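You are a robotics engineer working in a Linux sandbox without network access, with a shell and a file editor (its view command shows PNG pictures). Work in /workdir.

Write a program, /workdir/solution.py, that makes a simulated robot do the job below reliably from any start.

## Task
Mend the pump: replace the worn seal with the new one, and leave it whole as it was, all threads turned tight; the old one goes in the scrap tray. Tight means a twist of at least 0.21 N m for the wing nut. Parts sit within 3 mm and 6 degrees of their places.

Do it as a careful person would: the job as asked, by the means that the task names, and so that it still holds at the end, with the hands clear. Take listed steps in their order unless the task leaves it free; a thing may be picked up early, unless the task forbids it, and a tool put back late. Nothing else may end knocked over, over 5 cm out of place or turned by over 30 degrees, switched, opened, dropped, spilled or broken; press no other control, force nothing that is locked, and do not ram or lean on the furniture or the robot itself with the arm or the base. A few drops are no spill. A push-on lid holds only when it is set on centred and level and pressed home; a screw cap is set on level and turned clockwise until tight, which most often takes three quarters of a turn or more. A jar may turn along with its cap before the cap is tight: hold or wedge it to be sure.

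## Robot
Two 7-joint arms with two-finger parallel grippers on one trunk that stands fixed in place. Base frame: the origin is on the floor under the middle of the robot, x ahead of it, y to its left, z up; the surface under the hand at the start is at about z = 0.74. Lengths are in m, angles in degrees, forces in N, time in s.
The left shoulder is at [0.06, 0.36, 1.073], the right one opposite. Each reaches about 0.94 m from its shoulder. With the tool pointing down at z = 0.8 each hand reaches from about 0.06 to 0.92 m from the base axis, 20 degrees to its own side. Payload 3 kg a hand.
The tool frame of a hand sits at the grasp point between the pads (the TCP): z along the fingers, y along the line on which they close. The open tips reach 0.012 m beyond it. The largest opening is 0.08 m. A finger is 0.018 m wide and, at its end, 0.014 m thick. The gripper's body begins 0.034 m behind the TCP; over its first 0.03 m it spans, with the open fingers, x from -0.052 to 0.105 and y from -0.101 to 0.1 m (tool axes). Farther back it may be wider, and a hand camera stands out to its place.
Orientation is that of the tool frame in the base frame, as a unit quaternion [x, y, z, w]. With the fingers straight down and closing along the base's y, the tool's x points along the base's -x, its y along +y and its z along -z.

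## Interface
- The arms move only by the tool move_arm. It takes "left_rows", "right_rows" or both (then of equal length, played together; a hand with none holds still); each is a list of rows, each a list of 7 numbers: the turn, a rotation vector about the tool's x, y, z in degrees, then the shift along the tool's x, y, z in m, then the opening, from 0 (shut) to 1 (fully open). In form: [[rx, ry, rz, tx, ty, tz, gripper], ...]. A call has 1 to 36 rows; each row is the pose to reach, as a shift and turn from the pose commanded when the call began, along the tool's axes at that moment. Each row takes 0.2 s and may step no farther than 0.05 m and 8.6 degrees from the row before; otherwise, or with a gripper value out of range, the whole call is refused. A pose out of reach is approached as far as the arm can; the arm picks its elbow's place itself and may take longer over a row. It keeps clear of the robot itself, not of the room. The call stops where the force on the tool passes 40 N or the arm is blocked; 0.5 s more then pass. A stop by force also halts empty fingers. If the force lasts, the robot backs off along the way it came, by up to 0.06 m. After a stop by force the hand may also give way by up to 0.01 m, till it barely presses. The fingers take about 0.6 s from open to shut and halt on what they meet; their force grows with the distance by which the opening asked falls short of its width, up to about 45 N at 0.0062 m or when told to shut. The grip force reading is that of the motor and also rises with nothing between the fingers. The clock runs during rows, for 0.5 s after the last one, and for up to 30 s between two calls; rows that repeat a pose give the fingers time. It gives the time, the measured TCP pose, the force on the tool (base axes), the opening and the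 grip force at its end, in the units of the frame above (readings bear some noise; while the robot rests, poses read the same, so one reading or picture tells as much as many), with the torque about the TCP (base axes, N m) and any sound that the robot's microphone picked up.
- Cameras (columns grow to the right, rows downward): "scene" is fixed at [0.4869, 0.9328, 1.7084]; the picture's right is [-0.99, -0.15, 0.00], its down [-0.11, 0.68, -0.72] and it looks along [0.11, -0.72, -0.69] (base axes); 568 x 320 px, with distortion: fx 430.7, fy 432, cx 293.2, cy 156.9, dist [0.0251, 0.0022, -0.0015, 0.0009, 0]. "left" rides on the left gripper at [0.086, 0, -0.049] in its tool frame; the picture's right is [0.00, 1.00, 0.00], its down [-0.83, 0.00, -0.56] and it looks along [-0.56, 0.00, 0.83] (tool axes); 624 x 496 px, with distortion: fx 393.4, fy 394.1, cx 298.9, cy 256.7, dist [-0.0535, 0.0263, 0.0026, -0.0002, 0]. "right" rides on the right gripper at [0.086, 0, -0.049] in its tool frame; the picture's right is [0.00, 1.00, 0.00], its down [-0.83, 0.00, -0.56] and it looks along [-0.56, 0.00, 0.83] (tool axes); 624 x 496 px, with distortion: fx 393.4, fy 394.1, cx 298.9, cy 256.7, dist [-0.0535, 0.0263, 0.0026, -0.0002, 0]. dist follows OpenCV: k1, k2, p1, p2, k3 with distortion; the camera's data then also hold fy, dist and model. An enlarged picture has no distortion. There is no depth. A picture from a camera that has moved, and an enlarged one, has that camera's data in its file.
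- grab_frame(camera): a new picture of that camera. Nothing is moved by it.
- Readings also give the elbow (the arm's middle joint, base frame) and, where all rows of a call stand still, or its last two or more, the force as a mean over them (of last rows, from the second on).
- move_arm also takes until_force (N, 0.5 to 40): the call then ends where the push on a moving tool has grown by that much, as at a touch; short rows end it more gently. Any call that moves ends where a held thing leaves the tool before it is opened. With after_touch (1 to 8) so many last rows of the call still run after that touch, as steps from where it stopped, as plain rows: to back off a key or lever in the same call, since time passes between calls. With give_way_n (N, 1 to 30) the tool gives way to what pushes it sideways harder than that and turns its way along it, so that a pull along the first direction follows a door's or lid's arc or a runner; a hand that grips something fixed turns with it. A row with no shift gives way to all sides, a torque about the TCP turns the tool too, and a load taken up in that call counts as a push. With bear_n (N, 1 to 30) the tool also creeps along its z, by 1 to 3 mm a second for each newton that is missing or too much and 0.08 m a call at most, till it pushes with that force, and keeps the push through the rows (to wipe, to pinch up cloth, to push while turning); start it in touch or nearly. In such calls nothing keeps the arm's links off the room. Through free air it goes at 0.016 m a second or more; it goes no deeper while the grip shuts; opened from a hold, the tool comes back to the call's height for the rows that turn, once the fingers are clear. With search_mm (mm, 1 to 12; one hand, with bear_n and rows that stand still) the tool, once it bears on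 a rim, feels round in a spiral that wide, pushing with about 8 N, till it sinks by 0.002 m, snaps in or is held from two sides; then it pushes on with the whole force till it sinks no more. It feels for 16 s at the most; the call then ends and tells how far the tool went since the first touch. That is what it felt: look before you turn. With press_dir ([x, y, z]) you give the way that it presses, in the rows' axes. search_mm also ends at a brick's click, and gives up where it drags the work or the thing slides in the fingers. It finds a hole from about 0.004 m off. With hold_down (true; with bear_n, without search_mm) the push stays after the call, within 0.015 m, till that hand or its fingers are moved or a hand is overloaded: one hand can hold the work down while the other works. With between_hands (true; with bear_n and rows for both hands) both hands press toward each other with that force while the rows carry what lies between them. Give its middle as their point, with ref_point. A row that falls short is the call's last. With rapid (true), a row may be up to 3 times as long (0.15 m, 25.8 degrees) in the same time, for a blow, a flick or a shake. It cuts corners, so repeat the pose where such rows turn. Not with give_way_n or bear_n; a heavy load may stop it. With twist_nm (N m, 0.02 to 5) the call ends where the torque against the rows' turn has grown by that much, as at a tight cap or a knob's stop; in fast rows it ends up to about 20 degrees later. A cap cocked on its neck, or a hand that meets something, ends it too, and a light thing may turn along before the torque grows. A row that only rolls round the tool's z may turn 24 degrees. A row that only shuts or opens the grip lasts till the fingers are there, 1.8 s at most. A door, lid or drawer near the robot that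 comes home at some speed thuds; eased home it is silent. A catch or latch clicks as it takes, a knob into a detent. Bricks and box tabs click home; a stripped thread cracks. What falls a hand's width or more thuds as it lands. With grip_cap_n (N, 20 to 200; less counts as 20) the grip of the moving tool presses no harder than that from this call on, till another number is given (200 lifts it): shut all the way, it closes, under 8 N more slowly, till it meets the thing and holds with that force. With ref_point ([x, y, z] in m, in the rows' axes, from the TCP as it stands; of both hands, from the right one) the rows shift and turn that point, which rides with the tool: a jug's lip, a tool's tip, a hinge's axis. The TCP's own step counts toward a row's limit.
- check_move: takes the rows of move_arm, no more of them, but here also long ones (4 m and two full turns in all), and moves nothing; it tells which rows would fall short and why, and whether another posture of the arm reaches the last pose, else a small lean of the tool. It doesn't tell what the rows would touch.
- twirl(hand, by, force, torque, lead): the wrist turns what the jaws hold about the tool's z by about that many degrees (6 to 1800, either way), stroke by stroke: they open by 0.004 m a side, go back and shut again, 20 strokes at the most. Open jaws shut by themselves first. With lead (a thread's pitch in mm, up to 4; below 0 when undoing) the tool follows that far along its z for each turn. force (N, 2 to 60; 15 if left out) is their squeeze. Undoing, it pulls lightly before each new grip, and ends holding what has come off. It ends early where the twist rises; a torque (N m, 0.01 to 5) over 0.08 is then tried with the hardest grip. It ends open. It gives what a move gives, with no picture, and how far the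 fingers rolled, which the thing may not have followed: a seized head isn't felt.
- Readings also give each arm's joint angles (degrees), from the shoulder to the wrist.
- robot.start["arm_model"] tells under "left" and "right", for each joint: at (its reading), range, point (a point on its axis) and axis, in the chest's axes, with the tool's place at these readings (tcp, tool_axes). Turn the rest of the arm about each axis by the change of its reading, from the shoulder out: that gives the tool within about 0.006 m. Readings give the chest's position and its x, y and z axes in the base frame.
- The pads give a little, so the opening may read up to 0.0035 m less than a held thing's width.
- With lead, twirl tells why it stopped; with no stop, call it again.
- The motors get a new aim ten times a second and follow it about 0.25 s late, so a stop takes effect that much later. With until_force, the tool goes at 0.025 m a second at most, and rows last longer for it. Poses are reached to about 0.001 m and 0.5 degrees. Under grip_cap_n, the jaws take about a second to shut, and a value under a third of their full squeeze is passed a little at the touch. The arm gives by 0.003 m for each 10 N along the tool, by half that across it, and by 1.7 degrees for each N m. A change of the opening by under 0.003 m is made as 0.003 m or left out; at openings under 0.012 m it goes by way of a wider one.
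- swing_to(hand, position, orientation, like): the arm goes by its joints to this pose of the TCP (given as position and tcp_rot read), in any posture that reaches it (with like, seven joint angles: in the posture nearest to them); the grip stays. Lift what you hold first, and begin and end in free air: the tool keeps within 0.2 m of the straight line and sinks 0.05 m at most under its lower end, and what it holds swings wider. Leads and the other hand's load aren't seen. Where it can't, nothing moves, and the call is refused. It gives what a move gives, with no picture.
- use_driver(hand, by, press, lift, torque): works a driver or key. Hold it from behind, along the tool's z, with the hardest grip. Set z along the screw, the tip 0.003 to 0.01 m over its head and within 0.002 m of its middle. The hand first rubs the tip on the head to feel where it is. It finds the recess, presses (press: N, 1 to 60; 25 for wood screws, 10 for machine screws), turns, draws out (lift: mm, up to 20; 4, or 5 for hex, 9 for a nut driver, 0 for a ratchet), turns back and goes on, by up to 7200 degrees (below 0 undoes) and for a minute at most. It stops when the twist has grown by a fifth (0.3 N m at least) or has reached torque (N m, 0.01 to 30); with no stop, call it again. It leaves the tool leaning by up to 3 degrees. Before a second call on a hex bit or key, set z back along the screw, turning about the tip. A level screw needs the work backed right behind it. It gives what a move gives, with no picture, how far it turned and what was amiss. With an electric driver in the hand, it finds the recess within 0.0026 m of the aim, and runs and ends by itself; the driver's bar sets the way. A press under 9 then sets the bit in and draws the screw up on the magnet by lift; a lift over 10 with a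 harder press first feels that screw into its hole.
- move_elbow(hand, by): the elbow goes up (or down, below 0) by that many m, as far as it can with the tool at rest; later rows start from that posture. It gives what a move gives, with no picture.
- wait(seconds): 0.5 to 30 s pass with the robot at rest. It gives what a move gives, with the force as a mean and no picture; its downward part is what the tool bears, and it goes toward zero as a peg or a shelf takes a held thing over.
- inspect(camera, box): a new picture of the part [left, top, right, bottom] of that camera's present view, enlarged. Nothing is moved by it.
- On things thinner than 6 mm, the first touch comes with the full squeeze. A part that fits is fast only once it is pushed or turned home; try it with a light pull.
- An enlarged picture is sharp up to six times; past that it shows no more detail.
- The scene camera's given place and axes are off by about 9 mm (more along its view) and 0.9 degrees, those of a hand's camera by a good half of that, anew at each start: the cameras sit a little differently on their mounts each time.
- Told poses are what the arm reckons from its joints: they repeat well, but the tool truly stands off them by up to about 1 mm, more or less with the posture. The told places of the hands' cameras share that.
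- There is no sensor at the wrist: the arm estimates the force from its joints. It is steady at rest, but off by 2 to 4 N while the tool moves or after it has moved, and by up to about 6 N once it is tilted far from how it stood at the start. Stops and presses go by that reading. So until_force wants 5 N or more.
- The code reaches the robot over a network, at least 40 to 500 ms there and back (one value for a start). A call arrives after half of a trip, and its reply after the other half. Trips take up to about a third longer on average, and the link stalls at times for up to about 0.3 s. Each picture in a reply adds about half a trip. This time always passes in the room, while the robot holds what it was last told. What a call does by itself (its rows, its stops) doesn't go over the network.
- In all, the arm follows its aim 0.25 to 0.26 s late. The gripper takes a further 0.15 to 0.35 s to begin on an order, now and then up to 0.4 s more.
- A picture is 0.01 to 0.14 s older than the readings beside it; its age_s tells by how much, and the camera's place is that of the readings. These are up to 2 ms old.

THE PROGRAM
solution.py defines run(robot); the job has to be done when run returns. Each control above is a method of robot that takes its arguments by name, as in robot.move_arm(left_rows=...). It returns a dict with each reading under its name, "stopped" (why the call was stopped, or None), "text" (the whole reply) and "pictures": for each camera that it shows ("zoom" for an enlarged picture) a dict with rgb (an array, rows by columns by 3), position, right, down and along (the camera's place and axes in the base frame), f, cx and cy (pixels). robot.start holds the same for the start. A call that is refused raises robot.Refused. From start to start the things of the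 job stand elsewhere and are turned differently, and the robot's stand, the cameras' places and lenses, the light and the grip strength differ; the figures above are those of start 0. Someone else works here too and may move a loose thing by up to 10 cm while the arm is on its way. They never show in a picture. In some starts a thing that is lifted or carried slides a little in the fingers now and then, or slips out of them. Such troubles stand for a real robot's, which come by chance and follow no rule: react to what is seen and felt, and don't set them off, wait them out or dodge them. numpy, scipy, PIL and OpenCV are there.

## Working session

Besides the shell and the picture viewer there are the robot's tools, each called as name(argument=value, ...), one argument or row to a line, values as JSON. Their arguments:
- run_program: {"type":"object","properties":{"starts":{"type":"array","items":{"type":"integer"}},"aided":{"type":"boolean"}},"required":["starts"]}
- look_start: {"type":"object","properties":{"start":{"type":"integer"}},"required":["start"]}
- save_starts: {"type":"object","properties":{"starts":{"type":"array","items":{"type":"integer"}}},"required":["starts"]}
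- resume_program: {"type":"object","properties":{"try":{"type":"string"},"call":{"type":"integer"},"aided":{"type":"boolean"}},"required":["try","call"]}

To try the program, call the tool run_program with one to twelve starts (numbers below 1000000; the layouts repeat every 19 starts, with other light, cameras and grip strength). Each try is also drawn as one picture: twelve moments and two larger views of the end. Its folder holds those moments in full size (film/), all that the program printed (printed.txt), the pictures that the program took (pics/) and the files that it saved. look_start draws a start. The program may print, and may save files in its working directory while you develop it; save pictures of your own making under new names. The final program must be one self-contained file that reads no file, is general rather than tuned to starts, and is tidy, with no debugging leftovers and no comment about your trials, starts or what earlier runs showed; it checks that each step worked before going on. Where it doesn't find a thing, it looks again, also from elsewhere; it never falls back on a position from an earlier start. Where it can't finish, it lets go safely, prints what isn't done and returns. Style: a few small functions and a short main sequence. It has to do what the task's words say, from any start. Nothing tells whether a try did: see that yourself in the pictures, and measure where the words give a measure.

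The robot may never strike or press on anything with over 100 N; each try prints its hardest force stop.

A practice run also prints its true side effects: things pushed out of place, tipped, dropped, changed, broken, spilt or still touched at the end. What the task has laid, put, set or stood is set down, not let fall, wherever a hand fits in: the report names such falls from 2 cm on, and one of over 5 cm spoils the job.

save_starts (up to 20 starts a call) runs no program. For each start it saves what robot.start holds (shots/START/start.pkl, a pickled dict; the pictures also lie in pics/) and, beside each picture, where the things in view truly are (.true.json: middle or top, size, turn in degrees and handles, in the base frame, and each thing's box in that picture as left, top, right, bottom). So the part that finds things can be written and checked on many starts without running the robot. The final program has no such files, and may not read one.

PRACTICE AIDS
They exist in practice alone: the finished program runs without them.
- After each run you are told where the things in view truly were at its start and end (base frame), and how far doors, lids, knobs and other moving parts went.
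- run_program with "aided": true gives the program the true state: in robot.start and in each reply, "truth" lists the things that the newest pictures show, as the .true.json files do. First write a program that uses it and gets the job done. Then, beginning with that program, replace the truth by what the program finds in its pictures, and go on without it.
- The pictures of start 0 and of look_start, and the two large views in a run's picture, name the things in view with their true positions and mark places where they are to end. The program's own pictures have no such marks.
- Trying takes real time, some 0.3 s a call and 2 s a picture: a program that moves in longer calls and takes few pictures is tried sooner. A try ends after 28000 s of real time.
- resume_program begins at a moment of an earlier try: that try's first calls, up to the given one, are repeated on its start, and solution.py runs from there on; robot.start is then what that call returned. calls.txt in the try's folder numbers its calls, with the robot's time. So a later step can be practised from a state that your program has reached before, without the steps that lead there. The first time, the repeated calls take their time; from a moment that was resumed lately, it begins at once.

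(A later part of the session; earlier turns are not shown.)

```bash
cd /workdir/dev; grep -v "scan \|lookout\|confirm" /workdir/runs/056_start456/log.txt | sed -n '150,330p' | cut -c1-230
```

```text
  149 456s l lift<prise_off n7 [0.6753 0.16   0.8453] [ -0.1   0.  -19.9] F [-0.8, -1.1, -1.0] Tz -0.16 gap 0.0182  
  150 459s l prise_off<remove n13 [0.675  0.1605 0.8449] [  0.    0.2 -19.8] F [0.8, -1.1, 0.6] Tz 0.09 gap 0.0182  
  151 461s l lift<prise_off n6 [0.6749 0.1598 0.864 ] [  0.    0.2 -19.8] F [2.3, 0.3, -2.0] Tz -0.02 gap 0.0182  
    152 spot worn seal span 0.004 agree 0.63 [0.6749 0.1592 0.7887] yaw 0.0 tilt 0 moved [ 0.  -0.6  0. ] TRUE [0.675, 0.159, 0.796] yaw -93.0 tilt 0
  !! replay differs at 153
  153 463s l travel<set_down n17 [0.6112 0.1026 0.8589] [  0.1   0.1 -19.8] F [1.9, -0.1, 1.0] Tz 0.06 gap 0.0  stopped in row 5 (left hand): the held thing left the tool; the commanded pose is now the measured one
  154 465s l grip<let_go n2 [0.6111 0.1022 0.8589] [  0.1   0.1 -19.8] F [2.5, 0.4, 1.0] Tz 0.14 gap 0.029  
  155 466s l let_go<travel n3 [0.6109 0.1022 0.9085] [  0.1   0.1 -19.8] F [0.2, -0.9, 0.8] Tz -0.05 gap 0.029  
Trying again: the impeller left the fingers
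  155 hunt impeller from [0.6112 0.1026 0.8374] yaw 0.2 tilt 0
  303 728s l travel<travel n29 [0.3598 0.419  1.0803] [0.  0.1 0. ] F [1.0, -0.2, 1.1] Tz 0.19 gap 0.08  
  304 729s l settle<travel n2 [0.3598 0.419  1.0802] [0.  0.1 0. ] F [1.0, -0.2, 1.0] Tz 0.19 gap 0.08  
  305 swing err [ 0.3 -0.3  0.1] 
  441 938s l travel<travel n16 [0.3596 0.4204 1.0798] [0. 0. 0.] F [0.7, 0.8, 0.4] Tz 0.09 gap 0.08  
  442 939s l settle<travel n2 [0.3598 0.4203 1.0798] [0.1 0.  0. ] F [0.7, 0.7, 0.4] Tz 0.09 gap 0.08  
  443 swing err [0.7 0.4 0.4] 
  584 1145s l travel<travel n29 [0.3597 0.4197 1.0798] [-0.1  0.2  0.1] F [1.6, -1.5, 1.3] Tz -0.09 gap 0.08  
  585 1146s l settle<travel n2 [0.3598 0.4197 1.0798] [-0.   0.2  0.1] F [1.7, -1.7, 1.1] Tz -0.08 gap 0.08  
  586 swing err [ 0.3 -0.3 -0.6] 
  686 1637s l travel<travel n16 [0.3599 0.4201 1.0802] [-0.2 -0.1  0.1] F [0.6, -0.3, -0.2] Tz -0.14 gap 0.08  
  687 1638s l settle<travel n2 [0.36   0.42   1.0803] [-0.1 -0.1  0. ] F [0.5, -0.3, -0.1] Tz -0.13 gap 0.08  
  688 swing err [0.4 0.4 0.3] 
found impeller [621. 142. 776.] tilt 67 in 535 calls TRUE [0.621, 0.142, 0.775] yaw -72.0 tilt 66
    690 grasp impeller [0.6286 0.1449 0.7722] yaw -63.9 tilt 67 left [   0.6213    0.1417    0.778    20.2288  -45.7252 -156.1355] opening 0.0667
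  691 1658s l travel<take n33 [0.5864 0.1262 0.8101] [  20.3  -45.9 -156.3] F [2.1, -0.4, 2.6] Tz 0.07 gap 0.067  
    692 spot impeller span 0.008 agree 0.53 [0.6285 0.1449 0.7722] yaw -60.2 tilt 67 moved [-0.1 -0.   0. ] TRUE [0.621, 0.142, 0.775] yaw -72.0 tilt 66
  693 1662s l settle<take n3 [0.6053 0.1365 0.7915] [  17.1  -47.5 -148.2] F [0.8, 1.0, 3.2] Tz -0.19 gap 0.067  
  694 swing err [ 0.1  0.1 -0.6] 
  695 1664s l lower<take n9 [0.6134 0.1384 0.7847] [  16.9  -47.7 -148.4] F [-1.4, 2.0, 2.2] Tz -0.12 gap 0.067  stopped in row 7 (left hand): the force on the tool changed by as much as was asked; the commanded pose now li
  696 1666s l lower<take n5 [0.6134 0.1388 0.7844] [  16.6  -47.8 -148.4] F [-0.2, 1.6, 3.3] Tz -0.1 gap 0.067  stopped in row 3 (left hand): the force on the tool changed by as much as was asked; the commanded pose now li
  697 1667s l grip<let_go n2 [0.6129 0.1387 0.7846] [  16.8  -47.2 -148.1] F [-1.1, -0.2, 2.3] Tz -0.06 gap 0.078  
  698 1668s l let_go<take n3 [0.5775 0.1262 0.8166] [  17.   -47.2 -148. ] F [0.8, 0.2, 2.8] Tz -0.03 gap 0.078  
Trying again: the fingers missed the impeller
  698 hunt impeller from [0.6285 0.1449 0.7722] yaw -60.2 tilt 67
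  1125 2258s l travel<travel n29 [0.361  0.4174 1.0837] [0.1 0.5 0.6] F [1.2, -2.3, 0.6] Tz 0.04 gap 0.078  
  1126 2258s l settle<travel n2 [0.361  0.4174 1.0838] [0.1 0.5 0.6] F [1.1, -2.2, 0.6] Tz 0.03 gap 0.078  
  1127 swing err [0.1 0.1 0.2] 
found impeller [622. 142. 775.] tilt 67 in 472 calls TRUE [0.621, 0.142, 0.775] yaw -72.0 tilt 66
    1170 grasp impeller [0.629  0.145  0.7718] yaw -64.3 tilt 67 left [  0.6216   0.1418   0.7779  10.1646 -22.8404  23.9903] opening 0.0668
  1171 2436s l travel<take n14 [0.6022 0.1334 0.8229] [ 10.2 -22.8  23.8] F [0.2, -0.9, 2.4] Tz 0.0 gap 0.067  
    1172 spot impeller span 0.008 agree 0.57 [0.6293 0.1449 0.7718] yaw -61.8 tilt 67 moved [ 0.3 -0.2  0. ] TRUE [0.621, 0.142, 0.775] yaw -72.0 tilt 66
  1173 2440s l settle<take n3 [0.6118 0.1419 0.7976] [  3.2 -26.3  28.4] F [1.6, 1.7, 1.3] Tz 0.02 gap 0.067  
  1174 swing err [-0.2  0.5  0.3] 
  1175 2443s l lower<take n9 [0.616  0.1403 0.7872] [  2.7 -26.4  27.9] F [0.7, -1.0, -0.2] Tz -0.15 gap 0.0672  stopped in row 6 (left hand): the force on the tool changed by as much as was asked; the commanded pose now li
  1176 2444s l lower<take n5 [0.6157 0.1402 0.7877] [  3.3 -26.2  28.3] F [-0.2, -1.4, 4.3] Tz -0.1 gap 0.067  stopped in row 3 (left hand): the force on the tool changed by as much as was asked; the commanded pose now li
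  1177 2445s l grip<let_go n2 [0.6147 0.1418 0.7874] [  3.3 -26.1  28.4] F [-5.2, -0.6, 1.9] Tz -0.24 gap 0.0778  
  1178 2446s l let_go<take n3 [0.5945 0.139  0.8329] [  3.7 -25.7  28.6] F [1.6, 0.6, 3.6] Tz -0.08 gap 0.0782  
Trying again: the fingers missed the impeller
  1178 hunt impeller from [0.6293 0.1449 0.7718] yaw -61.8 tilt 67
  1614 3030s l travel<travel n29 [0.3604 0.4184 1.0825] [-0.   0.2  0.3] F [0.7, 0.1, 0.9] Tz -0.1 gap 0.0782  
  1615 3032s l settle<travel n2 [0.3605 0.4184 1.0825] [0.1 0.2 0.3] F [0.7, -0.1, 0.9] Tz -0.1 gap 0.0782  
  1616 swing err [ 0.2 -0.1 -0.2] 
  1704 3408s l travel<travel n16 [0.36   0.4197 1.0798] [-0.1 -0.2  0. ] F [0.6, -0.5, 2.4] Tz -0.17 gap 0.0782  
  1705 3408s l settle<travel n2 [0.3603 0.4195 1.0799] [-0.1 -0.2 -0.1] F [0.7, -0.6, 2.4] Tz -0.17 gap 0.0782  
  1706 swing err [ 0.2  0.1 -0.7] 
found impeller [621. 142. 776.] tilt 67 in 530 calls TRUE [0.621, 0.142, 0.775] yaw -72.0 tilt 66
    1708 grasp impeller [0.6289 0.145  0.7722] yaw -64.1 tilt 67 left [   0.6215    0.1418    0.7784   11.934   -27.5242 -156.5593] opening 0.0668
  1709 3426s l travel<take n30 [0.5981 0.1315 0.8217] [  11.8  -27.4 -156.7] F [0.4, -0.7, 5.2] Tz 0.01 gap 0.0672  
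    1710 spot impeller span 0.008 agree 0.49 [0.6286 0.1447 0.7722] yaw -59.7 tilt 67 moved [-0.2 -0.2  0. ] TRUE [0.621, 0.142, 0.775] yaw -72.0 tilt 66
  1711 3429s l settle<take n3 [0.61   0.1398 0.7969] [   6.4  -30.1 -149.8] F [0.3, 0.0, 3.6] Tz -0.1 gap 0.0672  
  1712 swing err [-0.1  0.1 -0.2] 
  1713 3432s l lower<take n9 [0.6149 0.1387 0.7885] [   6.1  -30.4 -150.4] F [-2.4, -1.2, 3.0] Tz -0.25 gap 0.0672  stopped in row 7 (left hand): the force on the tool changed by as much as was asked; the commanded pose now li
  1714 3433s l lower<take n6 [0.6146 0.1389 0.7883] [   6.4  -30.6 -150.1] F [-1.2, -1.8, 4.0] Tz -0.24 gap 0.0672  stopped in row 3 (left hand): the force on the tool changed by as much as was asked; the commanded pose now li
  1715 3435s l grip<let_go n2 [0.6136 0.1406 0.7881] [   6.3  -30.  -149.9] F [-4.0, 0.1, 4.6] Tz -0.22 gap 0.078  
  1716 3436s l let_go<take n3 [0.59   0.1354 0.8306] [   6.5  -30.1 -149.7] F [2.5, -0.1, 2.2] Tz -0.1 gap 0.0784  
Trying again: the fingers missed the impeller
  1716 hunt impeller from [0.6286 0.1447 0.7722] yaw -59.7 tilt 67
  1862 3648s l travel<travel n29 [0.36   0.4192 1.0817] [0.2 0.3 0.6] F [0.9, -0.1, 1.2] Tz -0.04 gap 0.0784  
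  1863 3649s l settle<travel n2 [0.3601 0.4191 1.0817] [0.2 0.3 0.5] F [0.8, 0.1, 1.1] Tz -0.04 gap 0.0784  
  1864 swing err [ 0.2 -0.1  0.1] 
  2144 4022s l travel<travel n29 [0.3598 0.4198 1.08  ] [-0.2 -0.1 -0.2] F [0.5, -2.0, 1.3] Tz -0.03 gap 0.0784  
  2145 4023s l settle<travel n2 [0.3599 0.4197 1.08  ] [-0.2 -0.1 -0.2] F [0.6, -2.1, 1.3] Tz -0.03 gap 0.0784  
  2146 swing err [-0.1  0.3  0.1] 
  2236 4381s l travel<travel n16 [0.3595 0.4197 1.08  ] [-0.1  0.2  0.1] F [0.8, 0.2, 0.9] Tz -0.15 gap 0.0784  
  2237 4382s l settle<travel n2 [0.3597 0.4196 1.08  ] [0.  0.2 0. ] F [0.9, 0.3, 0.8] Tz -0.15 gap 0.0784  
  2238 swing err [0.1 0.5 0.2] 
found impeller [621. 142. 776.] tilt 67 in 524 calls TRUE [0.621, 0.142, 0.775] yaw -72.0 tilt 66
    2240 grasp impeller [0.6288 0.1453 0.7723] yaw -67.8 tilt 67 left [   0.6214    0.1421    0.7782   20.15    -45.76   -156.2341] opening 0.0669
  2241 4402s l travel<take n33 [0.5867 0.1269 0.8101] [  20.   -45.6 -156.2] F [1.9, 1.4, 5.2] Tz -0.16 gap 0.0664  
    2242 spot impeller span 0.008 agree 0.55 [0.6287 0.1451 0.7723] yaw -60.1 tilt 67 moved [-0.1 -0.2  0. ] TRUE [0.621, 0.142, 0.775] yaw -72.0 tilt 66
  2243 4406s l settle<take n5 [0.604  0.1379 0.7913] [  14.7  -49.  -139.8] F [-0.3, 0.5, 5.1] Tz -0.2 gap 0.0664  
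  2244 swing err [-0.5  0.1 -0.4] 
  2245 4409s l lower<take n9 [0.6133 0.1409 0.7846] [  14.6  -49.  -139.9] F [1.5, -0.3, 3.5] Tz 0.0 gap 0.0664  stopped in row 6 (left hand): the force on the tool changed by as much as was asked; the commanded pose now li
  2246 4410s l lower<take n5 [0.6136 0.1404 0.7845] [  14.4  -49.3 -140. ] F [0.9, 0.7, 5.1] Tz -0.23 gap 0.0664  stopped in row 3 (left hand): the force on the tool changed by as much as was asked; the commanded pose now li
  2247 4412s l grip<let_go n2 [0.6135 0.1404 0.7844] [  14.4  -49.3 -140. ] F [1.9, 0.7, 3.6] Tz -0.2 gap 0.0774  
  2248 4413s l let_go<take n3 [0.5761 0.1303 0.8152] [  14.4  -49.3 -140. ] F [2.6, 0.5, 3.8] Tz -0.26 gap 0.0774  
Trying again: the fingers missed the impeller
  2248 hunt impeller from [0.6287 0.1451 0.7723] yaw -60.1 tilt 67
  2398 4627s l travel<travel n29 [0.3612 0.4217 1.0791] [-0.1  0.3 -0.1] F [0.4, 1.7, 1.9] Tz -0.2 gap 0.0774  
  2399 4628s l settle<travel n2 [0.3614 0.4217 1.079 ] [-0.1  0.3 -0.2] F [0.3, 1.7, 1.9] Tz -0.21 gap 0.0774  
  2400 swing err [ 0.4  0.  -0.5] 
  2680 4997s l travel<travel n29 [0.3598 0.4196 1.0798] [ 0.1 -0.1  0. ] F [-0.3, -0.4, 1.3] Tz -0.1 gap 0.0774  
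  2681 4998s l settle<travel n2 [0.3599 0.4195 1.0798] [ 0.1 -0.1  0. ] F [-0.5, -0.3, 1.2] Tz -0.11 gap 0.0774  
  2682 swing err [0.4 0.2 0.2] 
  2775 5262s l travel<travel n16 [0.3598 0.4203 1.0796] [-0.2  0.1  0.1] F [0.9, -1.8, 2.2] Tz -0.11 gap 0.0774  
  2776 5263s l settle<travel n2 [0.36   0.4202 1.0796] [-0.1  0.1  0. ] F [1.0, -1.9, 2.3] Tz -0.1 gap 0.0774  
  2777 swing err [ 0.3  0.6 -0.1] 
found impeller [622. 142. 776.] tilt 67 in 531 calls TRUE [0.621, 0.142, 0.775] yaw -72.0 tilt 66
    2779 grasp impeller [0.6289 0.145  0.7721] yaw -63.9 tilt 67 left [  0.6216   0.1417   0.7782  10.051  -22.8905  23.7059] opening 0.0667
  2780 5275s l travel<take n10 [0.6024 0.1331 0.8235] [ 10.2 -22.7  23.7] F [-1.2, 0.9, 4.4] Tz -0.21 gap 0.0664  
    2781 spot impeller span 0.008 agree 0.49 [0.6251 0.1495 0.7721] yaw -43.9 tilt 67 moved [-3.8  4.6  0. ] TRUE [0.621, 0.142, 0.775] yaw -72.0 tilt 66
  2782 5279s l settle<take n6 [0.6104 0.1347 0.8013] [ 16.8 -18.3  43.5] F [-8.6, -1.5, 11.2] Tz -0.38 gap 0.0656  
  2783 swing err [-2.2 -2.8  3. ] 
  2784 5281s l lower<take n9 [0.6113 0.1352 0.8015] [ 16.5 -18.6  43.4] F [-1.6, -1.4, 5.4] Tz -0.19 gap 0.0662  stopped in row 3 (left hand): the force on the tool changed by as much as was asked; the commanded pose now li
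  2785 5282s l lower<take n10 [0.6109 0.1356 0.8019] [ 17.1 -18.6  43.4] F [-0.1, -1.4, 3.5] Tz -0.15 gap 0.0664  stopped in row 3 (left hand): the force on the tool changed by as much as was asked; the commanded pose now li
  2786 5284s l grip<let_go n2 [0.6106 0.1355 0.803 ] [ 17.4 -17.9  43.5] F [-2.2, -0.9, 6.1] Tz -0.33 gap 0.0772  
  2787 5285s l let_go<take n3 [0.5962 0.1213 0.8467] [ 17.4 -17.9  43.8] F [0.6, -0.4, 3.3] Tz -0.16 gap 0.0774  
Trying again: the fingers missed the impeller
  2787 hunt impeller from [0.6251 0.1495 0.7721] yaw -43.9 tilt 67
found impeller [622. 142. 775.] tilt 67 in 462 calls TRUE [0.621, 0.142, 0.775] yaw -72.0 tilt 66
    3249 grasp impeller [0.629  0.1455 0.7712] yaw -64.2 tilt 67 left [   0.6217    0.1422    0.7775   12.2997  -27.3627 -155.7958] opening 0.0668
  3250 5913s l travel<take n36 [0.6009 0.1301 0.8356] [  11.8  -24.7 -137.3] F [1.9, -1.2, 2.9] Tz -0.2 gap 0.067  
  3251 5914s l travel<take n5 [0.5996 0.133  0.8207] [  12.6  -26.8 -155.4] F [1.8, 0.5, 3.3] Tz -0.06 gap 0.067  
    3252 spot impeller span 0.008 agree 0.56 [0.6286 0.1449 0.7712] yaw -60.6 tilt 67 moved [-0.4 -0.6  0. ] TRUE [0.621, 0.142, 0.775] yaw -72.0 tilt 66
  3253 5917s l settle<take n3 [0.6104 0.1405 0.7963] [   6.9  -29.7 -149.6] F [1.6, -0.1, 4.5] Tz -0.19 gap 0.067  
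  3254 swing err [-0.2 -0.4 -0.2] 
  3255 5920s l lower<take n9 [0.6142 0.14   0.789 ] [   6.3  -30.3 -150.2] F [0.6, -0.9, 2.9] Tz -0.38 gap 0.067  stopped in row 6 (left hand): the force on the tool changed by as much as was asked; the commanded pose now li
  3256 5921s l lower<take n6 [0.614  0.1401 0.7881] [   6.1  -30.5 -150.1] F [1.2, -1.0, 2.5] Tz -0.23 gap 0.067  stopped in row 3 (left hand): the force on the tool changed by as much as was asked; the commanded pose now li
  3257 5922s l grip<let_go n2 [0.6132 0.141  0.7884] [   6.2  -30.5 -149.9] F [-4.4, -1.5, 3.2] Tz -0.27 gap 0.0776  
  3258 5924s l let_go<take n3 [0.5895 0.1357 0.8306] [   6.5  -30.3 -149.6] F [1.1, 0.3, 2.8] Tz -0.32 gap 0.078  
Trying again: the fingers missed the impeller
  3258 hunt impeller from [0.6286 0.1449 0.7712] yaw -60.6 tilt 67
  3402 6073s l travel<travel n29 [0.3602 0.4178 1.0828] [0.3 0.2 0.6] F [1.7, -0.4, 0.7] Tz -0.17 gap 0.078  
  3403 6074s l settle<travel n2 [0.3603 0.4179 1.0827] [0.3 0.2 0.5] F [1.6, -0.4, 0.7] Tz -0.16 gap 0.078  
  3404 swing err [ 0.1 -0.4  0.1] 
  3684 6352s l travel<travel n29 [0.3597 0.4198 1.0794] [ 0.2 -0.1 -0.1] F [0.2, 0.1, 0.9] Tz -0.23 gap 0.078  
  3685 6353s l settle<travel n2 [0.3599 0.4198 1.0794] [ 0.2 -0.1 -0.1] F [0.3, 0.2, 0.9] Tz -0.23 gap 0.078  
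  3686 swing err [0.  0.4 0.4] 
found impeller [621. 142. 775.] tilt 66 in 513 calls TRUE [0.621, 0.142, 0.775] yaw -72.0 tilt 66
    3771 grasp impeller [0.6288 0.145  0.7715] yaw -63.9 tilt 66 left [   0.6215    0.1417    0.7774   20.4177  -45.6412 -155.8986] opening 0.0668
  3772 6599s l travel<take n33 [0.5866 0.1263 0.8093] [  20.2  -45.8 -155.9] F [2.3, 2.7, 5.1] Tz -0.24 gap 0.067  
    3773 spot impeller span 0.008 agree 0.55 [0.6285 0.145  0.7715] yaw -60.1 tilt 66 moved [-0.3 -0.   0. ] TRUE [0.621, 0.142, 0.775] yaw -72.0 tilt 66
  3774 6602s l settle<take n3 [0.6051 0.1366 0.7912] [  17.4  -46.8 -148. ] F [0.4, 1.7, 2.5] Tz -0.31 gap 0.067  
  3775 swing err [-0.1  0.2 -0.1] 
  3776 6604s l lower<take n9 [0.6132 0.1385 0.7842] [  17.3  -47.  -148.1] F [1.7, 1.4, 4.3] Tz -0.23 gap 0.067  stopped in row 7 (left hand): the force on the tool changed by as much as was asked; the commanded pose now li
  3777 6606s l lower<take n5 [0.6132 0.1388 0.7842] [  17.   -47.1 -148.2] F [1.8, 0.5, 3.6] Tz -0.16 gap 0.067  stopped in row 3 (left hand): the force on the tool changed by as much as was asked; the commanded pose now li
  3778 6607s l grip<let_go n2 [0.6126 0.1393 0.7842] [  17.4  -47.5 -147.9] F [-0.9, 1.1, 5.3] Tz -0.33 gap 0.0778  
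  3779 6608s l let_go<take n3 [0.5774 0.1262 0.8157] [  17.4  -47.5 -147.8] F [-0.2, 1.4, 3.8] Tz -0.32 gap 0.078  
Trying again: the fingers missed the impeller
  3779 hunt impeller from [0.6285 0.145  0.7715] yaw -60.1 tilt 66
  4204 7070s l travel<travel n29 [0.3562 0.4186 1.0786] [-0.1 -0.3  0.3] F [1.0, -2.5, 2.4] Tz -0.19 gap 0.078  
  4205 7071s l settle<travel n2 [0.3563 0.4185 1.0786] [-0.1 -0.3  0.3] F [0.9, -2.5, 2.5] Tz -0.19 gap 0.078  
  4206 swing err [0.1 0.1 0. ] 
  4297 7313s l travel<travel n16 [0.3603 0.4196 1.08  ] [-0.1 -0.2  0. ] F [2.4, 0.8, 3.3] Tz -0.24 gap 0.078  
  4298 7314s l settle<travel n2 [0.3604 0.4196 1.08  ] [-0.1 -0.2  0. ] F [2.3, 0.7, 3.3] Tz -0.24 gap 0.078  
  4299 swing err [-0.3  0.2 -0.1] 
found impeller [621. 142. 776.] tilt 67 in 522 calls TRUE [0.621, 0.142, 0.775] yaw -72.0 tilt 66
    4301 grasp impeller [0.6287 0.1449 0.7722] yaw -68.1 tilt 67 left [   0.6213    0.1417    0.7785    5.8762  -39.566  -171.5524] opening 0.0695
  4302 7331s l travel<take n34 [0.5894 0.1373 0.8173] [   5.6  -39.4 -171.7] F [-0.2, 2.0, 4.5] Tz -0.25 gap 0.069  
    4303 spot impeller span 0.008 agree 0.53 [0.6287 0.145  0.7722] yaw -59.7 tilt 67 moved [0.  0.1 0. ] TRUE [0.621, 0.142, 0.775] yaw -72.0 tilt 66
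  4304 7334s l settle<take n5 [0.6055 0.143  0.7936] [  -1.6  -46.4 -156.6] F [0.9, 1.7, 4.8] Tz -0.38 gap 0.069  
  4305 swing err [ 0.4 -0.1  0.1] 
  4306 7337s l lower<take n9 [0.6202 0.142  0.7787] [  -1.6  -46.4 -156.8] F [0.5, 2.0, 4.8] Tz -0.4 gap 0.069  
  4307 7339s l grip<take n2 [0.6198 0.1414 0.7797] [  -1.6  -46.6 -156.4] F [-0.2, -1.6, 8.4] Tz -0.4 gap 0.0198  
  4308 7340s l pick<remove n3 [0.603  0.1431 0.7956] [  -1.3  -46.6 -156.4] F [2.5, 1.0, 2.8] Tz -0.43 gap 0.0198  
  4309 7347s l travel<set_down n28 [ 0.4953 -0.0377  0.7773] [ -4.  -11.3 -20.3] F [0.3, -0.1, 1.5] Tz -0.2 gap 0.0198  
  4310 7349s l lower<set_down n8 [ 0.4956 -0.0376  0.7598] [ -4.1 -11.4 -20.3] F [0.2, 1.2, 4.8] Tz -0.23 gap 0.0198  
  4311 7350s l grip<let_go n2 [ 0.4952 -0.0379  0.7596] [ -4.1 -11.5 -19.8] F [-1.2, 0.7, 6.1] Tz -0.18 gap 0.0308  
  4312 7352s l let_go<set_down n3 [ 0.4857 -0.0345  0.808 ] [ -4.  -11.4 -19.8] F [0.5, -0.3, 3.2] Tz -0.31 gap 0.0308  
  4312 hunt impeller from [ 0.4951 -0.0396  0.7397] yaw 75.3 tilt 0
  4323 7364s l travel<travel n15 [0.3598 0.42   1.08  ] [-0.1 -0.1 -0.2] F [1.3, -2.1, 2.7] Tz -0.23 gap 0.0798  
  4324 7365s l settle<travel n2 [0.3599 0.4199 1.0799] [-0.1 -0.1 -0.2] F [1.3, -2.2, 2.7] Tz -0.23 gap 0.0798  
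  4325 swing err [ 0.1  0.4 -0.3] 
found impeller [511. -19. 749.] tilt 178 in 15 calls TRUE [0.511, -0.019, 0.749] yaw -104.0 tilt 180
  4328 7383s l travel<take n17 [0.6755 0.1591 0.8552] [  0.    0.1 -20.1] F [-0.4, -1.8, 3.2] Tz -0.07 gap 0.0336  
    4329 spot worn seal span 0.008 agree 0.58 [0.6751 0.1601 0.7887] yaw 0.0 tilt 0 moved [0.2 0.9 0. ] TRUE [0.675, 0.16, 0.796] yaw -92.0 tilt 0
  4330 7384s l settle<take n2 [0.6751 0.1597 0.8274] [  0.    0.1 -20.1] F [1.6, 2.3, 0.8] Tz -0.18 gap 0.0336  
  4331 swing err [-0.1 -0.3  0.3] 
  4332 7388s l lower<take n9 [0.6748 0.1598 0.8057] [  0.    0.1 -20.1] F [0.2, 0.3, 3.7] Tz -0.12 gap 0.0336  
  4333 7389s l grip<take n2 [0.6748 0.1598 0.8049] [  0.    0.1 -20.1] F [0.0, 0.2, 3.1] Tz -0.08 gap 0.0222  
  4334 7393s l lift<pull_off n14 [0.675  0.1604 0.8565] [  0.    0.1 -20.1] F [1.3, 2.3, 1.4] Tz -0.3 gap 0.022  
  4335 7396s l travel<set_down n13 [0.7215 0.0084 0.7784] [  0.    0.  -20.1] F [-0.5, 0.1, 3.4] Tz -0.13 gap 0.022  
  4336 7398s l lower<set_down n8 [0.7213 0.0088 0.7598] [  0.    0.1 -20.1] F [0.2, 0.5, 3.4] Tz -0.12 gap 0.022  
  4337 7400s l grip<let_go n2 [0.7213 0.0089 0.7597] [  0.    0.1 -20.1] F [0.1, 0.5, 3.1] Tz -0.12 gap 0.0328  
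  4338 7401s l let_go<set_down n3 [0.7215 0.0084 0.8096] [  0.    0.1 -20.1] F [1.5, -1.2, 2.6] Tz -0.24 gap 0.0328  
    4339 spot worn seal span 0.008 agree 0.65 [0.7206 0.0089 0.7437] yaw -0.1 tilt 0 moved [-0.7  0.1  0. ] TRUE [0.721, 0.009, 0.751] yaw -88.0 tilt 0
    4340 spot tray span 0.015 agree 0.68 [0.725  0.0071 0.7397] yaw -87.1 tilt 0 moved [ 3.7 -1.4  0. ] TRUE [0.723, 0.007, 0.751] yaw -88.0 tilt 0
    4340 grasp new seal [ 0.5712 -0.0648  0.7397] yaw 0.0 tilt 0 left [  0.5712  -0.0648   0.7562  -0.      -0.     -15.    ] opening 0.0329
  4341 7405s l travel<take n8 [ 0.5717 -0.0646  0.8062] [  0.2  -0.  -15.2] F [-0.1, -0.1, 1.8] Tz -0.06 gap 0.0328  
    4342 spot new seal span 0.008 agree 0.88 [ 0.5704 -0.0643  0.7397] yaw 0.0 tilt 0 moved [-0.8  0.5  0. ] TRUE [0.571, -0.064, 0.747] yaw 117.0 tilt 0
  4343 7407s l settle<take n2 [ 0.5704 -0.0641  0.7785] [  0.2  -0.  -15.3] F [1.7, 1.2, 1.8] Tz -0.13 gap 0.0328  
```

```bash
cd /workdir/dev; grep -v "scan \|lookout" /workdir/runs/056_start456/log.txt | awk '$1+0>=4355 && $1+0<=4470 || /^Try|^found/' | tail -n +17 | cut -c1-250; grep "held\|hold changed" /workdir/runs/056_start456/log.txt | cut -c1-200; ls -la /tmp/imp.pkl /workdir/runs/056_start456/log.pkl; cat t_vane3.py t_vane4.py
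```

```text
found impeller [511. -19. 749.] tilt 178 in 15 calls TRUE [0.511, -0.019, 0.749] yaw -104.0 tilt 180
  4355 7427s l let_go<leave n3 [0.6749 0.1602 0.8553] [ -0.   -0.2 -19.8] F [1.1, 1.7, 1.6] Tz -0.14 gap 0.0342  
    4356 spot new seal span 0.004 agree 0.82 [0.6751 0.1596 0.7887] yaw -4.8 tilt 0 moved [ 0.3 -0.2  0. ] TRUE [0.675, 0.16, 0.796] yaw 113.0 tilt 0
    4356 grasp impeller [ 0.511  -0.0191  0.758 ] yaw 45.4 tilt 178 left [  0.5108  -0.0193   0.7574  -6.3007 -24.193  -14.5974] opening 0.0673
  4357 7432s l travel<take n10 [ 0.4904 -0.0139  0.8027] [ -6.3 -24.2 -14.5] F [1.6, 1.9, 3.3] Tz -0.39 gap 0.0672  
    4358 spot impeller span 0.008 agree 0.03 [ 0.5113 -0.0116  0.758 ] yaw 6.3 tilt 178 moved [0.3 7.5 0. ] 
Trying again: the impeller is not where it was
  4358 hunt impeller from [ 0.511  -0.0191  0.758 ] yaw 45.4 tilt 178
    4371 confirm impeller [0.4658 0.0087 0.758 ] yaw 50.3 tilt 180 [0.58 0.65] 
    4371 confirm impeller [0.4658 0.0087 0.7519] yaw 30.3 tilt 0 [0.44 0.5 ] 
found impeller [466.   9. 749.] tilt 179 in 13 calls 
    4371 grasp impeller [0.4659 0.0088 0.7574] yaw 49.9 tilt 179 left [  0.4658   0.0087   0.7569   2.1234 -24.9097   4.8724] opening 0.0673
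  4372 7454s l travel<take n17 [0.4445 0.0067 0.8024] [  2.2 -25.1   4.7] F [1.2, 0.6, 3.1] Tz -0.19 gap 0.067  
    4373 spot impeller span 0.008 agree 0.58 [0.4675 0.0083 0.7574] yaw 48.0 tilt 179 moved [ 1.6 -0.5  0. ] 
  4374 7457s l settle<take n2 [0.458 0.008 0.777] [  1.3 -24.9   2.8] F [1.5, 1.2, 4.3] Tz -0.31 gap 0.067  
  4375 swing err [ 0.   0.4 -0.1] 
  4376 7460s l lower<take n9 [0.4674 0.0077 0.7572] [  1.3 -24.9   2.9] F [0.8, 0.7, 3.7] Tz -0.2 gap 0.067  
  4377 7462s l grip<take n2 [0.4674 0.0077 0.7571] [  1.3 -24.9   2.9] F [0.7, 0.8, 3.7] Tz -0.26 gap 0.0558  
  4378 7463s l pick<fetch n3 [0.457  0.0076 0.78  ] [  1.3 -24.9   2.9] F [1.3, 1.8, 1.2] Tz -0.33 gap 0.0558  
  4379 7466s l travel<set_down n31 [ 0.4797 -0.0107  0.8   ] [ 27.9 -30.6 -44.7] F [2.0, 0.1, 3.7] Tz -0.15 gap 0.0456  stopped in row 12 (left hand): the held thing left the tool; the commanded pose is now the measured one
Trying again: the left hand did not get to its aim: stopped in row 12 (left hand): the held thing left the tool; the commanded pose is now the measured one
  4380 7471s l travel<set_down n20 [ 0.5151 -0.0397  0.806 ] [  69.2  -40.  -120. ] F [2.1, 3.2, 4.5] Tz -0.11 gap 0.0  
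  4381 7473s l grip<let_go n2 [ 0.5152 -0.0396  0.806 ] [  69.1  -40.  -120. ] F [1.9, 3.2, 4.3] Tz -0.13 gap 0.029  
  4382 7474s l let_go<travel n3 [ 0.4907 -0.0821  0.8149] [  69.2  -40.  -120. ] F [3.1, 3.6, 3.7] Tz -0.07 gap 0.029  
Trying again: the impeller left the fingers
  4382 hunt impeller from [ 0.515  -0.0402  0.8058] yaw -14.1 tilt 75
    4392 confirm impeller [0.4922 0.0547 0.7537] yaw -11.1 tilt 8 [0.24 0.11] 
    4392 confirm impeller [0.494  0.057  0.7575] yaw -6.3 tilt 178 [0.58 0.58] 
found impeller [494.  57. 749.] tilt 179 in 10 calls 
    4392 grasp impeller [0.4941 0.0573 0.7578] yaw -6.5 tilt 179 left [  0.494    0.0571   0.7572   9.9684 -22.9266  23.4992] opening 0.0672
  4393 7497s l travel<take n14 [0.4744 0.0482 0.8025] [ 10.1 -22.9  23.5] F [1.2, 1.8, 3.8] Tz -0.26 gap 0.067  
    4394 spot impeller span 0.008 agree 0.60 [0.4948 0.0568 0.7578] yaw 2.4 tilt 179 moved [ 0.7 -0.5  0. ] 
  4395 7500s l settle<take n3 [0.4864 0.0507 0.7772] [ 13.7 -20.4  32.3] F [2.4, 1.2, 2.4] Tz -0.11 gap 0.067  
  4396 swing err [-0.6 -0.8  0.2] 
  4397 7503s l lower<take n9 [0.4943 0.0566 0.7575] [ 13.6 -20.5  32.2] F [0.7, -1.2, 4.0] Tz 0.02 gap 0.067  
  4398 7505s l grip<take n2 [0.4942 0.0566 0.7574] [ 13.6 -20.5  32.2] F [0.9, -1.1, 4.0] Tz 0.01 gap 0.0576  
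  4399 7506s l pick<fetch n3 [0.4865 0.0506 0.7798] [ 13.6 -20.5  32.2] F [1.7, 0.5, 1.6] Tz -0.29 gap 0.0576  
  4400 7513s l travel<set_down n32 [ 0.4758 -0.0144  0.7997] [ 74.4 -14.3 -91.4] F [3.0, 2.2, 4.5] Tz 0.2 gap 0.0  stopped in row 29 (left hand): the held thing left the tool; the commanded pose is now the measured one
  4401 7515s l grip<let_go n2 [ 0.4757 -0.0144  0.7995] [ 74.4 -14.3 -91.4] F [2.9, 2.1, 4.7] Tz 0.19 gap 0.029  
  4402 7516s l let_go<travel n3 [ 0.4664 -0.062   0.8117] [ 74.4 -14.3 -91.4] F [3.3, 3.2, 3.5] Tz 0.33 gap 0.029  
Trying again: the impeller left the fingers
  4402 hunt impeller from [ 0.4759 -0.015   0.7995] yaw 146.9 tilt 79
    4413 confirm impeller [ 0.5163 -0.0783  0.7407] yaw 106.3 tilt 0 [0.56 0.6 ] TRUE [0.516, -0.079, 0.749] yaw -115.0 tilt 0
    4413 confirm impeller [ 0.5148 -0.079   0.7474] yaw 120.0 tilt 173 [0.28 0.18] TRUE [0.516, -0.079, 0.749] yaw -115.0 tilt 0
found impeller [516. -78. 748.] tilt 0 in 11 calls TRUE [0.516, -0.079, 0.749] yaw -115.0 tilt 0
    4413 grasp impeller [ 0.5163 -0.0784  0.7397] yaw 105.6 tilt 0 left [  0.5163  -0.0784   0.7612  -0.      -0.     -14.3986] opening 0.0280
  4414 7539s l travel<take n16 [ 0.5165 -0.0786  0.8113] [  0.2  -0.  -14.5] F [1.1, 0.0, 2.0] Tz -0.16 gap 0.0276  
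    4415 spot impeller span 0.008 agree 0.65 [ 0.5171 -0.0789  0.7397] yaw 94.9 tilt 0 moved [ 0.8 -0.5  0. ] TRUE [0.516, -0.079, 0.749] yaw -115.0 tilt 0
  4416 7542s l settle<take n3 [ 0.5165 -0.079   0.7831] [  0.3  -0.1 -25.1] F [-0.4, 0.8, 2.4] Tz -0.07 gap 0.0276  
  4417 swing err [-0.5 -0.1  0.1] 
  4418 7545s l lower<take n9 [ 0.5169 -0.0791  0.7606] [  0.3  -0.1 -25.1] F [0.3, -0.2, 1.7] Tz -0.08 gap 0.0276  
  4419 7547s l grip<take n2 [ 0.5169 -0.0791  0.7607] [  0.3  -0.1 -25.1] F [-0.1, -0.1, 2.0] Tz -0.08 gap 0.018  
  4420 7548s l pick<fetch n3 [ 0.5167 -0.0789  0.7865] [  0.3  -0.1 -25.1] F [1.5, 0.2, 0.1] Tz -0.21 gap 0.018  
  4421 7552s l travel<bring n18 [0.6752 0.1601 0.8616] [ 0.1 -0.1  0.1] F [0.9, -1.2, 1.5] Tz -0.17 gap 0.018  
    4422 held impeller agree 0.66 [ 0.     -0.0003  0.0211] yaw 60.1 tilt 180 TRUE [0.675, 0.16, 0.85] yaw -90.0 tilt 0
    4422 hold changed [-0.27  0.15  0.44] yaw -0.1
  4423 7554s l settle<bring n2 [0.6752 0.1599 0.8617] [ 0.  -0.1  0.1] F [0.9, -1.3, 1.5] Tz -0.17 gap 0.018  
  4424 swing err [ 0.4 -0.2 -0.1] 
  4425 7556s l ease_on<slide_on n2 [0.6752 0.16   0.8626] [ 0.  -0.1  0.1] F [0.9, -1.0, 1.3] Tz -0.2 gap 0.018  
  4426 7559s l lower<ease_on n14 [0.6751 0.16   0.8238] [ 0.  -0.1  0.1] F [2.2, -0.9, 0.3] Tz -0.16 gap 0.018  
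  4427 7561s l grip<let_go n2 [0.6751 0.16   0.8238] [ 0.  -0.1  0.1] F [2.2, -0.6, 1.0] Tz -0.22 gap 0.0292  
  4428 7562s l let_go<leave n3 [0.6748 0.1601 0.8742] [ 0.  -0.1  0.1] F [1.7, 0.4, 1.6] Tz -0.31 gap 0.0292  
    4429 spot impeller span 0.004 agree 0.64 [0.6753 0.1596 0.8027] yaw 119.6 tilt 0 moved [ 0.4 -0.1  0. ] TRUE [0.675, 0.16, 0.812] yaw -90.0 tilt 0
    4429 grasp retainer [0.4942 0.0604 0.7397] yaw 0.1 tilt 0 left [  0.4942   0.0604   0.7542  -0.      -0.     -14.8958] opening 0.0270
  4430 7567s l travel<take n9 [0.4941 0.0602 0.8046] [ -0.   -0.2 -14.8] F [0.9, 0.1, 1.6] Tz -0.22 gap 0.026  
    4431 spot retainer span 0.008 agree 0.01 [0.4919 0.0594 0.7397] yaw 0.1 tilt 0 moved [-2.3 -1.   0. ] 
Trying again: the retainer is not where it was
  4431 hunt retainer from [0.4942 0.0604 0.7397] yaw 0.1 tilt 0
    4442 confirm retainer [0.5036 0.1058 0.7398] yaw -1.8 tilt 1 [0.69 0.78] TRUE [0.504, 0.106, 0.747] yaw -127.0 tilt 0
    4442 confirm retainer [0.5035 0.1056 0.7518] yaw -2.3 tilt 179 [0.59 0.63] TRUE [0.504, 0.106, 0.747] yaw -127.0 tilt 0
found retainer [504. 106. 746.] tilt 0 in 11 calls TRUE [0.504, 0.106, 0.747] yaw -127.0 tilt 0
    4442 grasp retainer [0.5037 0.1059 0.7397] yaw -1.8 tilt 0 left [  0.5037   0.1059   0.7542  -0.      -0.     -61.7892] opening 0.0270
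  4443 7588s l travel<take n23 [0.5029 0.1058 0.8043] [ -0.1  -0.1 -61.7] F [2.2, 1.1, 3.3] Tz -0.13 gap 0.0272  
    4444 spot retainer span 0.008 agree 0.74 [0.5033 0.1058 0.7397] yaw -1.8 tilt 0 moved [-0.4 -0.2  0. ] TRUE [0.504, 0.106, 0.747] yaw -127.0 tilt 0
  4445 7590s l settle<take n2 [0.5038 0.1061 0.7759] [ -0.1  -0.1 -61.7] F [1.2, 1.6, 1.5] Tz -0.15 gap 0.0272  
  4446 swing err [ 0.4  0.4 -0.2] 
  4447 7593s l lower<take n9 [0.5035 0.1061 0.7542] [ -0.1  -0.1 -61.7] F [0.8, 0.8, 2.4] Tz -0.05 gap 0.0272  
  4448 7594s l grip<take n2 [0.5035 0.1061 0.7543] [ -0.1  -0.1 -61.7] F [1.0, 0.7, 2.5] Tz -0.05 gap 0.0164  
  4449 7596s l pick<fetch n3 [0.5035 0.1058 0.7793] [ -0.1  -0.1 -61.7] F [1.7, 1.8, 0.1] Tz -0.28 gap 0.0164  
  4450 7599s l travel<bring n14 [0.675  0.1602 0.8548] [ -0.   -0.1 -20.1] F [0.0, 1.9, 3.0] Tz -0.21 gap 0.0164  
    4451 held retainer agree 0.54 [ 0.     -0.0002  0.0147] yaw 120.0 tilt 180 TRUE [0.675, 0.16, 0.847] yaw -86.0 tilt 0
    4451 hold changed [-0.2  -0.12 -0.19] yaw -0.0
  4452 7601s l settle<bring n2 [0.6749 0.1602 0.8548] [ -0.   -0.1 -20.1] F [0.1, 1.7, 3.1] Tz -0.21 gap 0.0164  
  4453 swing err [-0.   0.2 -0.6] 
  4454 7602s l ease_on<press_on n2 [0.6748 0.1601 0.8558] [ -0.   -0.1 -20.1] F [0.9, 1.8, 3.9] Tz -0.28 gap 0.0164  
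  4455 7605s l lower<ease_on n8 [0.675  0.1602 0.8376] [ -0.   -0.1 -20.1] F [2.2, -0.7, 4.5] Tz -0.04 gap 0.0164  
  4456 7606s l press_on<persist n3 [0.6751 0.1601 0.8374] [ -0.   -0.2 -20.1] F [-1.5, 0.5, 12.7] Tz -0.03 gap 0.0164  
  4457 7607s l press_on<persist n2 [0.6751 0.1601 0.8374] [ -0.   -0.2 -20.1] F [-2.5, 1.1, 14.7] Tz -0.03 gap 0.0164  
  4458 7608s l press_on<persist n2 [0.6748 0.1599 0.8363] [  0.1  -0.2 -20.1] F [-4.5, 1.6, 16.8] Tz -0.15 gap 0.0164 snap 
  4459 7609s l press_on<persist n2 [0.6748 0.1599 0.8363] [ -0.1  -0.1 -20.1] F [2.3, -0.8, 3.1] Tz -0.12 gap 0.0164  
  4460 7610s l grip<let_go n2 [0.6748 0.1598 0.8363] [ -0.1  -0.1 -20.1] F [2.2, -0.6, 2.6] Tz -0.12 gap 0.0276  
  4461 7612s l let_go<leave n3 [0.6749 0.16   0.8869] [ -0.1  -0.1 -20. ] F [2.6, 0.6, 2.0] Tz -0.26 gap 0.0276  
    4462 spot retainer span 0.004 agree 0.73 [0.6748 0.1596 0.8217] yaw 39.9 tilt 0 moved [ 0.  -0.2  0. ] TRUE [0.675, 0.16, 0.828] yaw -86.0 tilt 0
    4462 grasp casing [0.495  0.4    0.7397] yaw -1.1 tilt 0 left [  0.495    0.4      0.7897  -0.      -0.     -16.0723] opening 0.0459
  4463 7616s l travel<take n11 [0.495  0.4006 0.8401] [  0.1  -0.2 -16. ] F [1.1, 1.7, 2.0] Tz -0.1 gap 0.0456  
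    4464 spot casing span 0.008 agree 0.59 [0.4951 0.3998 0.7397] yaw -1.1 tilt 0 moved [ 0.1 -0.2  0. ] TRUE [0.496, 0.4, 0.771] yaw -91.0 tilt 0
  4465 7618s l settle<take n2 [0.4947 0.3998 0.8118] [  0.2  -0.1 -16.1] F [1.2, 0.0, 2.6] Tz -0.1 gap 0.0456  
  4466 swing err [-0.3  0.1  0.2] 
  4467 7622s l lower<take n9 [0.4956 0.4001 0.7897] [  0.2  -0.1 -16. ] F [1.1, 0.1, 2.7] Tz -0.16 gap 0.0456  
  4468 7623s l grip<take n2 [0.4954 0.4    0.7898] [ -0.   -0.2 -16.1] F [0.7, 0.8, 2.3] Tz -0.1 gap 0.0328  
  4469 7624s l pick<fetch n3 [0.495  0.3994 0.8147] [  0.2  -0.1 -16.1] F [0.0, 0.1, -4.5] Tz -0.26 gap 0.0328  
  4470 7629s l travel<bring n19 [0.675  0.1595 0.8905] [  0.1   0.2 -15.1] F [0.7, 1.0, -5.5] Tz -0.11 gap 0.0328  
  153 463s l travel<set_down n17 [0.6112 0.1026 0.8589] [  0.1   0.1 -19.8] F [1.9, -0.1, 1.0] Tz 0.06 gap 0.0  stopped in row 5 (left hand): the held thing left the tool; the commanded pose is now th
    4349 held new seal agree 0.60 [-0.     -0.0002  0.0167] yaw 165.0 tilt 180 TRUE [0.675, 0.16, 0.847] yaw 113.0 tilt 0
    4349 hold changed [-0.04 -0.15 -0.16] yaw 0.0
  4379 7466s l travel<set_down n31 [ 0.4797 -0.0107  0.8   ] [ 27.9 -30.6 -44.7] F [2.0, 0.1, 3.7] Tz -0.15 gap 0.0456  stopped in row 12 (left hand): the held thing left the tool; the commanded pose 
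Trying again: the left hand did not get to its aim: stopped in row 12 (left hand): the held thing left the tool; the commanded pose is now the measured one
  4400 7513s l travel<set_down n32 [ 0.4758 -0.0144  0.7997] [ 74.4 -14.3 -91.4] F [3.0, 2.2, 4.5] Tz 0.2 gap 0.0  stopped in row 29 (left hand): the held thing left the tool; the commanded pose is no
    4422 held impeller agree 0.66 [ 0.     -0.0003  0.0211] yaw 60.1 tilt 180 TRUE [0.675, 0.16, 0.85] yaw -90.0 tilt 0
    4422 hold changed [-0.27  0.15  0.44] yaw -0.1
    4451 held retainer agree 0.54 [ 0.     -0.0002  0.0147] yaw 120.0 tilt 180 TRUE [0.675, 0.16, 0.847] yaw -86.0 tilt 0
    4451 hold changed [-0.2  -0.12 -0.19] yaw -0.0
    4471 held casing agree 0.59 [ 0.     -0.0003  0.05  ] yaw 164.2 tilt 180 TRUE [0.676, 0.16, 0.872] yaw -89.0 tilt 0
    4471 hold changed [-0.07 -0.25 -0.01] yaw 0.8
    4487 held wing nut 3 agree 0.53 [ 0.     -0.0002  0.0137] yaw -179.6 tilt 180 TRUE [0.726, 0.16, 0.847] yaw 0.0 tilt 0
    4487 hold changed [-0.   -0.15  0.31] yaw -0.4
    4538 held wing nut 2 agree 0.63 [ 0.     -0.0002  0.0139] yaw -0.5 tilt 180 TRUE [0.653, 0.115, 0.847] yaw 65.0 tilt 0
    4538 hold changed [0.   0.2  0.07] yaw 0.5
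    4589 held wing nut 1 agree 0.54 [ 0.     -0.0003  0.0138] yaw -0.3 tilt 180 TRUE [0.653, 0.206, 0.847] yaw 79.0 tilt 0
    4589 hold changed [-0.    0.28  0.18] yaw 0.3
-rw-r--r-- 1 agent agent   71662219 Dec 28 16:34 /tmp/imp.pkl
-rw-r--r-- 1 agent agent 1619700876 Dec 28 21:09 /workdir/runs/056_start456/log.pkl
from tape import *; G = load(); globals().update(G)
import pickle, sys, time
D = pickle.load(open('/tmp/imp.pkl', 'rb'))
def mk(d):
    v = View(pic(d['rgb']), d['mount'], [Thing('finger', FINGER, pose=p) for p in d['fingers']]); v.told = d['told']; return v
rng = np.random.default_rng(0)
for o in [o for o in D if o[0] == 'held']:
    v = mk(o[6]); tool = o[6]['tool']; th = make_things()['impeller']
    v.told = between(tool, v.told); v.blockers = [replace(f, pose=between(tool, f.pose)) for f in v.blockers]
    p, yw, tl = o[3]
    old = frame(p) @ upright(yaw=yw) @ frame(turn=(180, 0, 0))
    hold = nudged(old, (0, *rng.uniform(-.0005, .0005, 2)), (0, 0, rng.uniform(-4, 4)))
    slides = box((0,), np.linspace(-0.001, 0.001, 5), np.linspace(-0.002, 0.008, 21))
    seen, h = refine(v, th, best_pose(v, th.shape, [hold], slides, 0.0005)[1], (1, 2))
    e = lambda q: (yaw_of(tool @ q) - o[5] - 90 + 30) % 60 - 30
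    print(o[1], o[2], 'old %.2f dyaw %.1f new %.2f dyaw %.1f' % (o[4], e(old), seen, e(h)), ((h - old)[:3, 3] * 1000).round(2), tl)
from tape import *; G = load(); globals().update(G)
import pickle, sys, time
D = pickle.load(open('/tmp/imp.pkl', 'rb'))
HEX = Shape([], BORE[:2], 0.3, [lathe((9.5, 0), (9.5, 17.5)), lathe((29, 0), (29, 5.3))])
def mk(d):
    v = View(pic(d['rgb']), d['mount'], [Thing('finger', FINGER, pose=p) for p in d['fingers']]); v.told = d['told']; return v
rng = np.random.default_rng(0); np.set_printoptions(precision=2, suppress=True)
kind = sys.argv[1]; out = []
for o in [o for o in D if o[0] == kind][::1 if kind == 'held' else 3]:
    v = mk(o[6]); tool = o[6]['tool']; th = make_things()['impeller']
    if kind == 'held':
        v.told = between(tool, v.told); v.blockers = [replace(f, pose=between(tool, f.pose)) for f in v.blockers]
        p, yw, tl = o[3]; old = frame(p) @ upright(yaw=yw) @ frame(turn=(180, 0, 0)); free = (1, 2, 5)
        start = nudged(old, (0, *rng.uniform(-.0003, .0003, 2)), (0, 0, rng.uniform(-4, 4)))
    else:
        old = o[3]; tool = np.eye(4); free = (0, 1, 5); start = nudged(old, (*rng.uniform(-.0005, .0005, 2), 0), (0, 0, rng.uniform(-30, 30)))
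    pose = fit([v], IMPELLER, start, IMPELLER.radius / 12, free)
    h = max((fit([v], HEX, pose @ upright(yaw=t), 0.001, free) for t in range(-30, 30, 10)), key=lambda e: v.agreement(HEX, e))
    h2 = fit([v], HUB, h, 0.001, free[:2])
    e = lambda q: (yaw_of(tool @ q) - o[5] - 90 + 30) % 60 - 30
    out.append([(e(q), *((q - old)[:3, 3] * 1000)) for q in (pose, h, h2)])
out = np.array(out); print(kind, 'mean\n', out.mean(0), '\nstd\n', out.std(0), '\nmax\n', np.abs(out).max(0))
```

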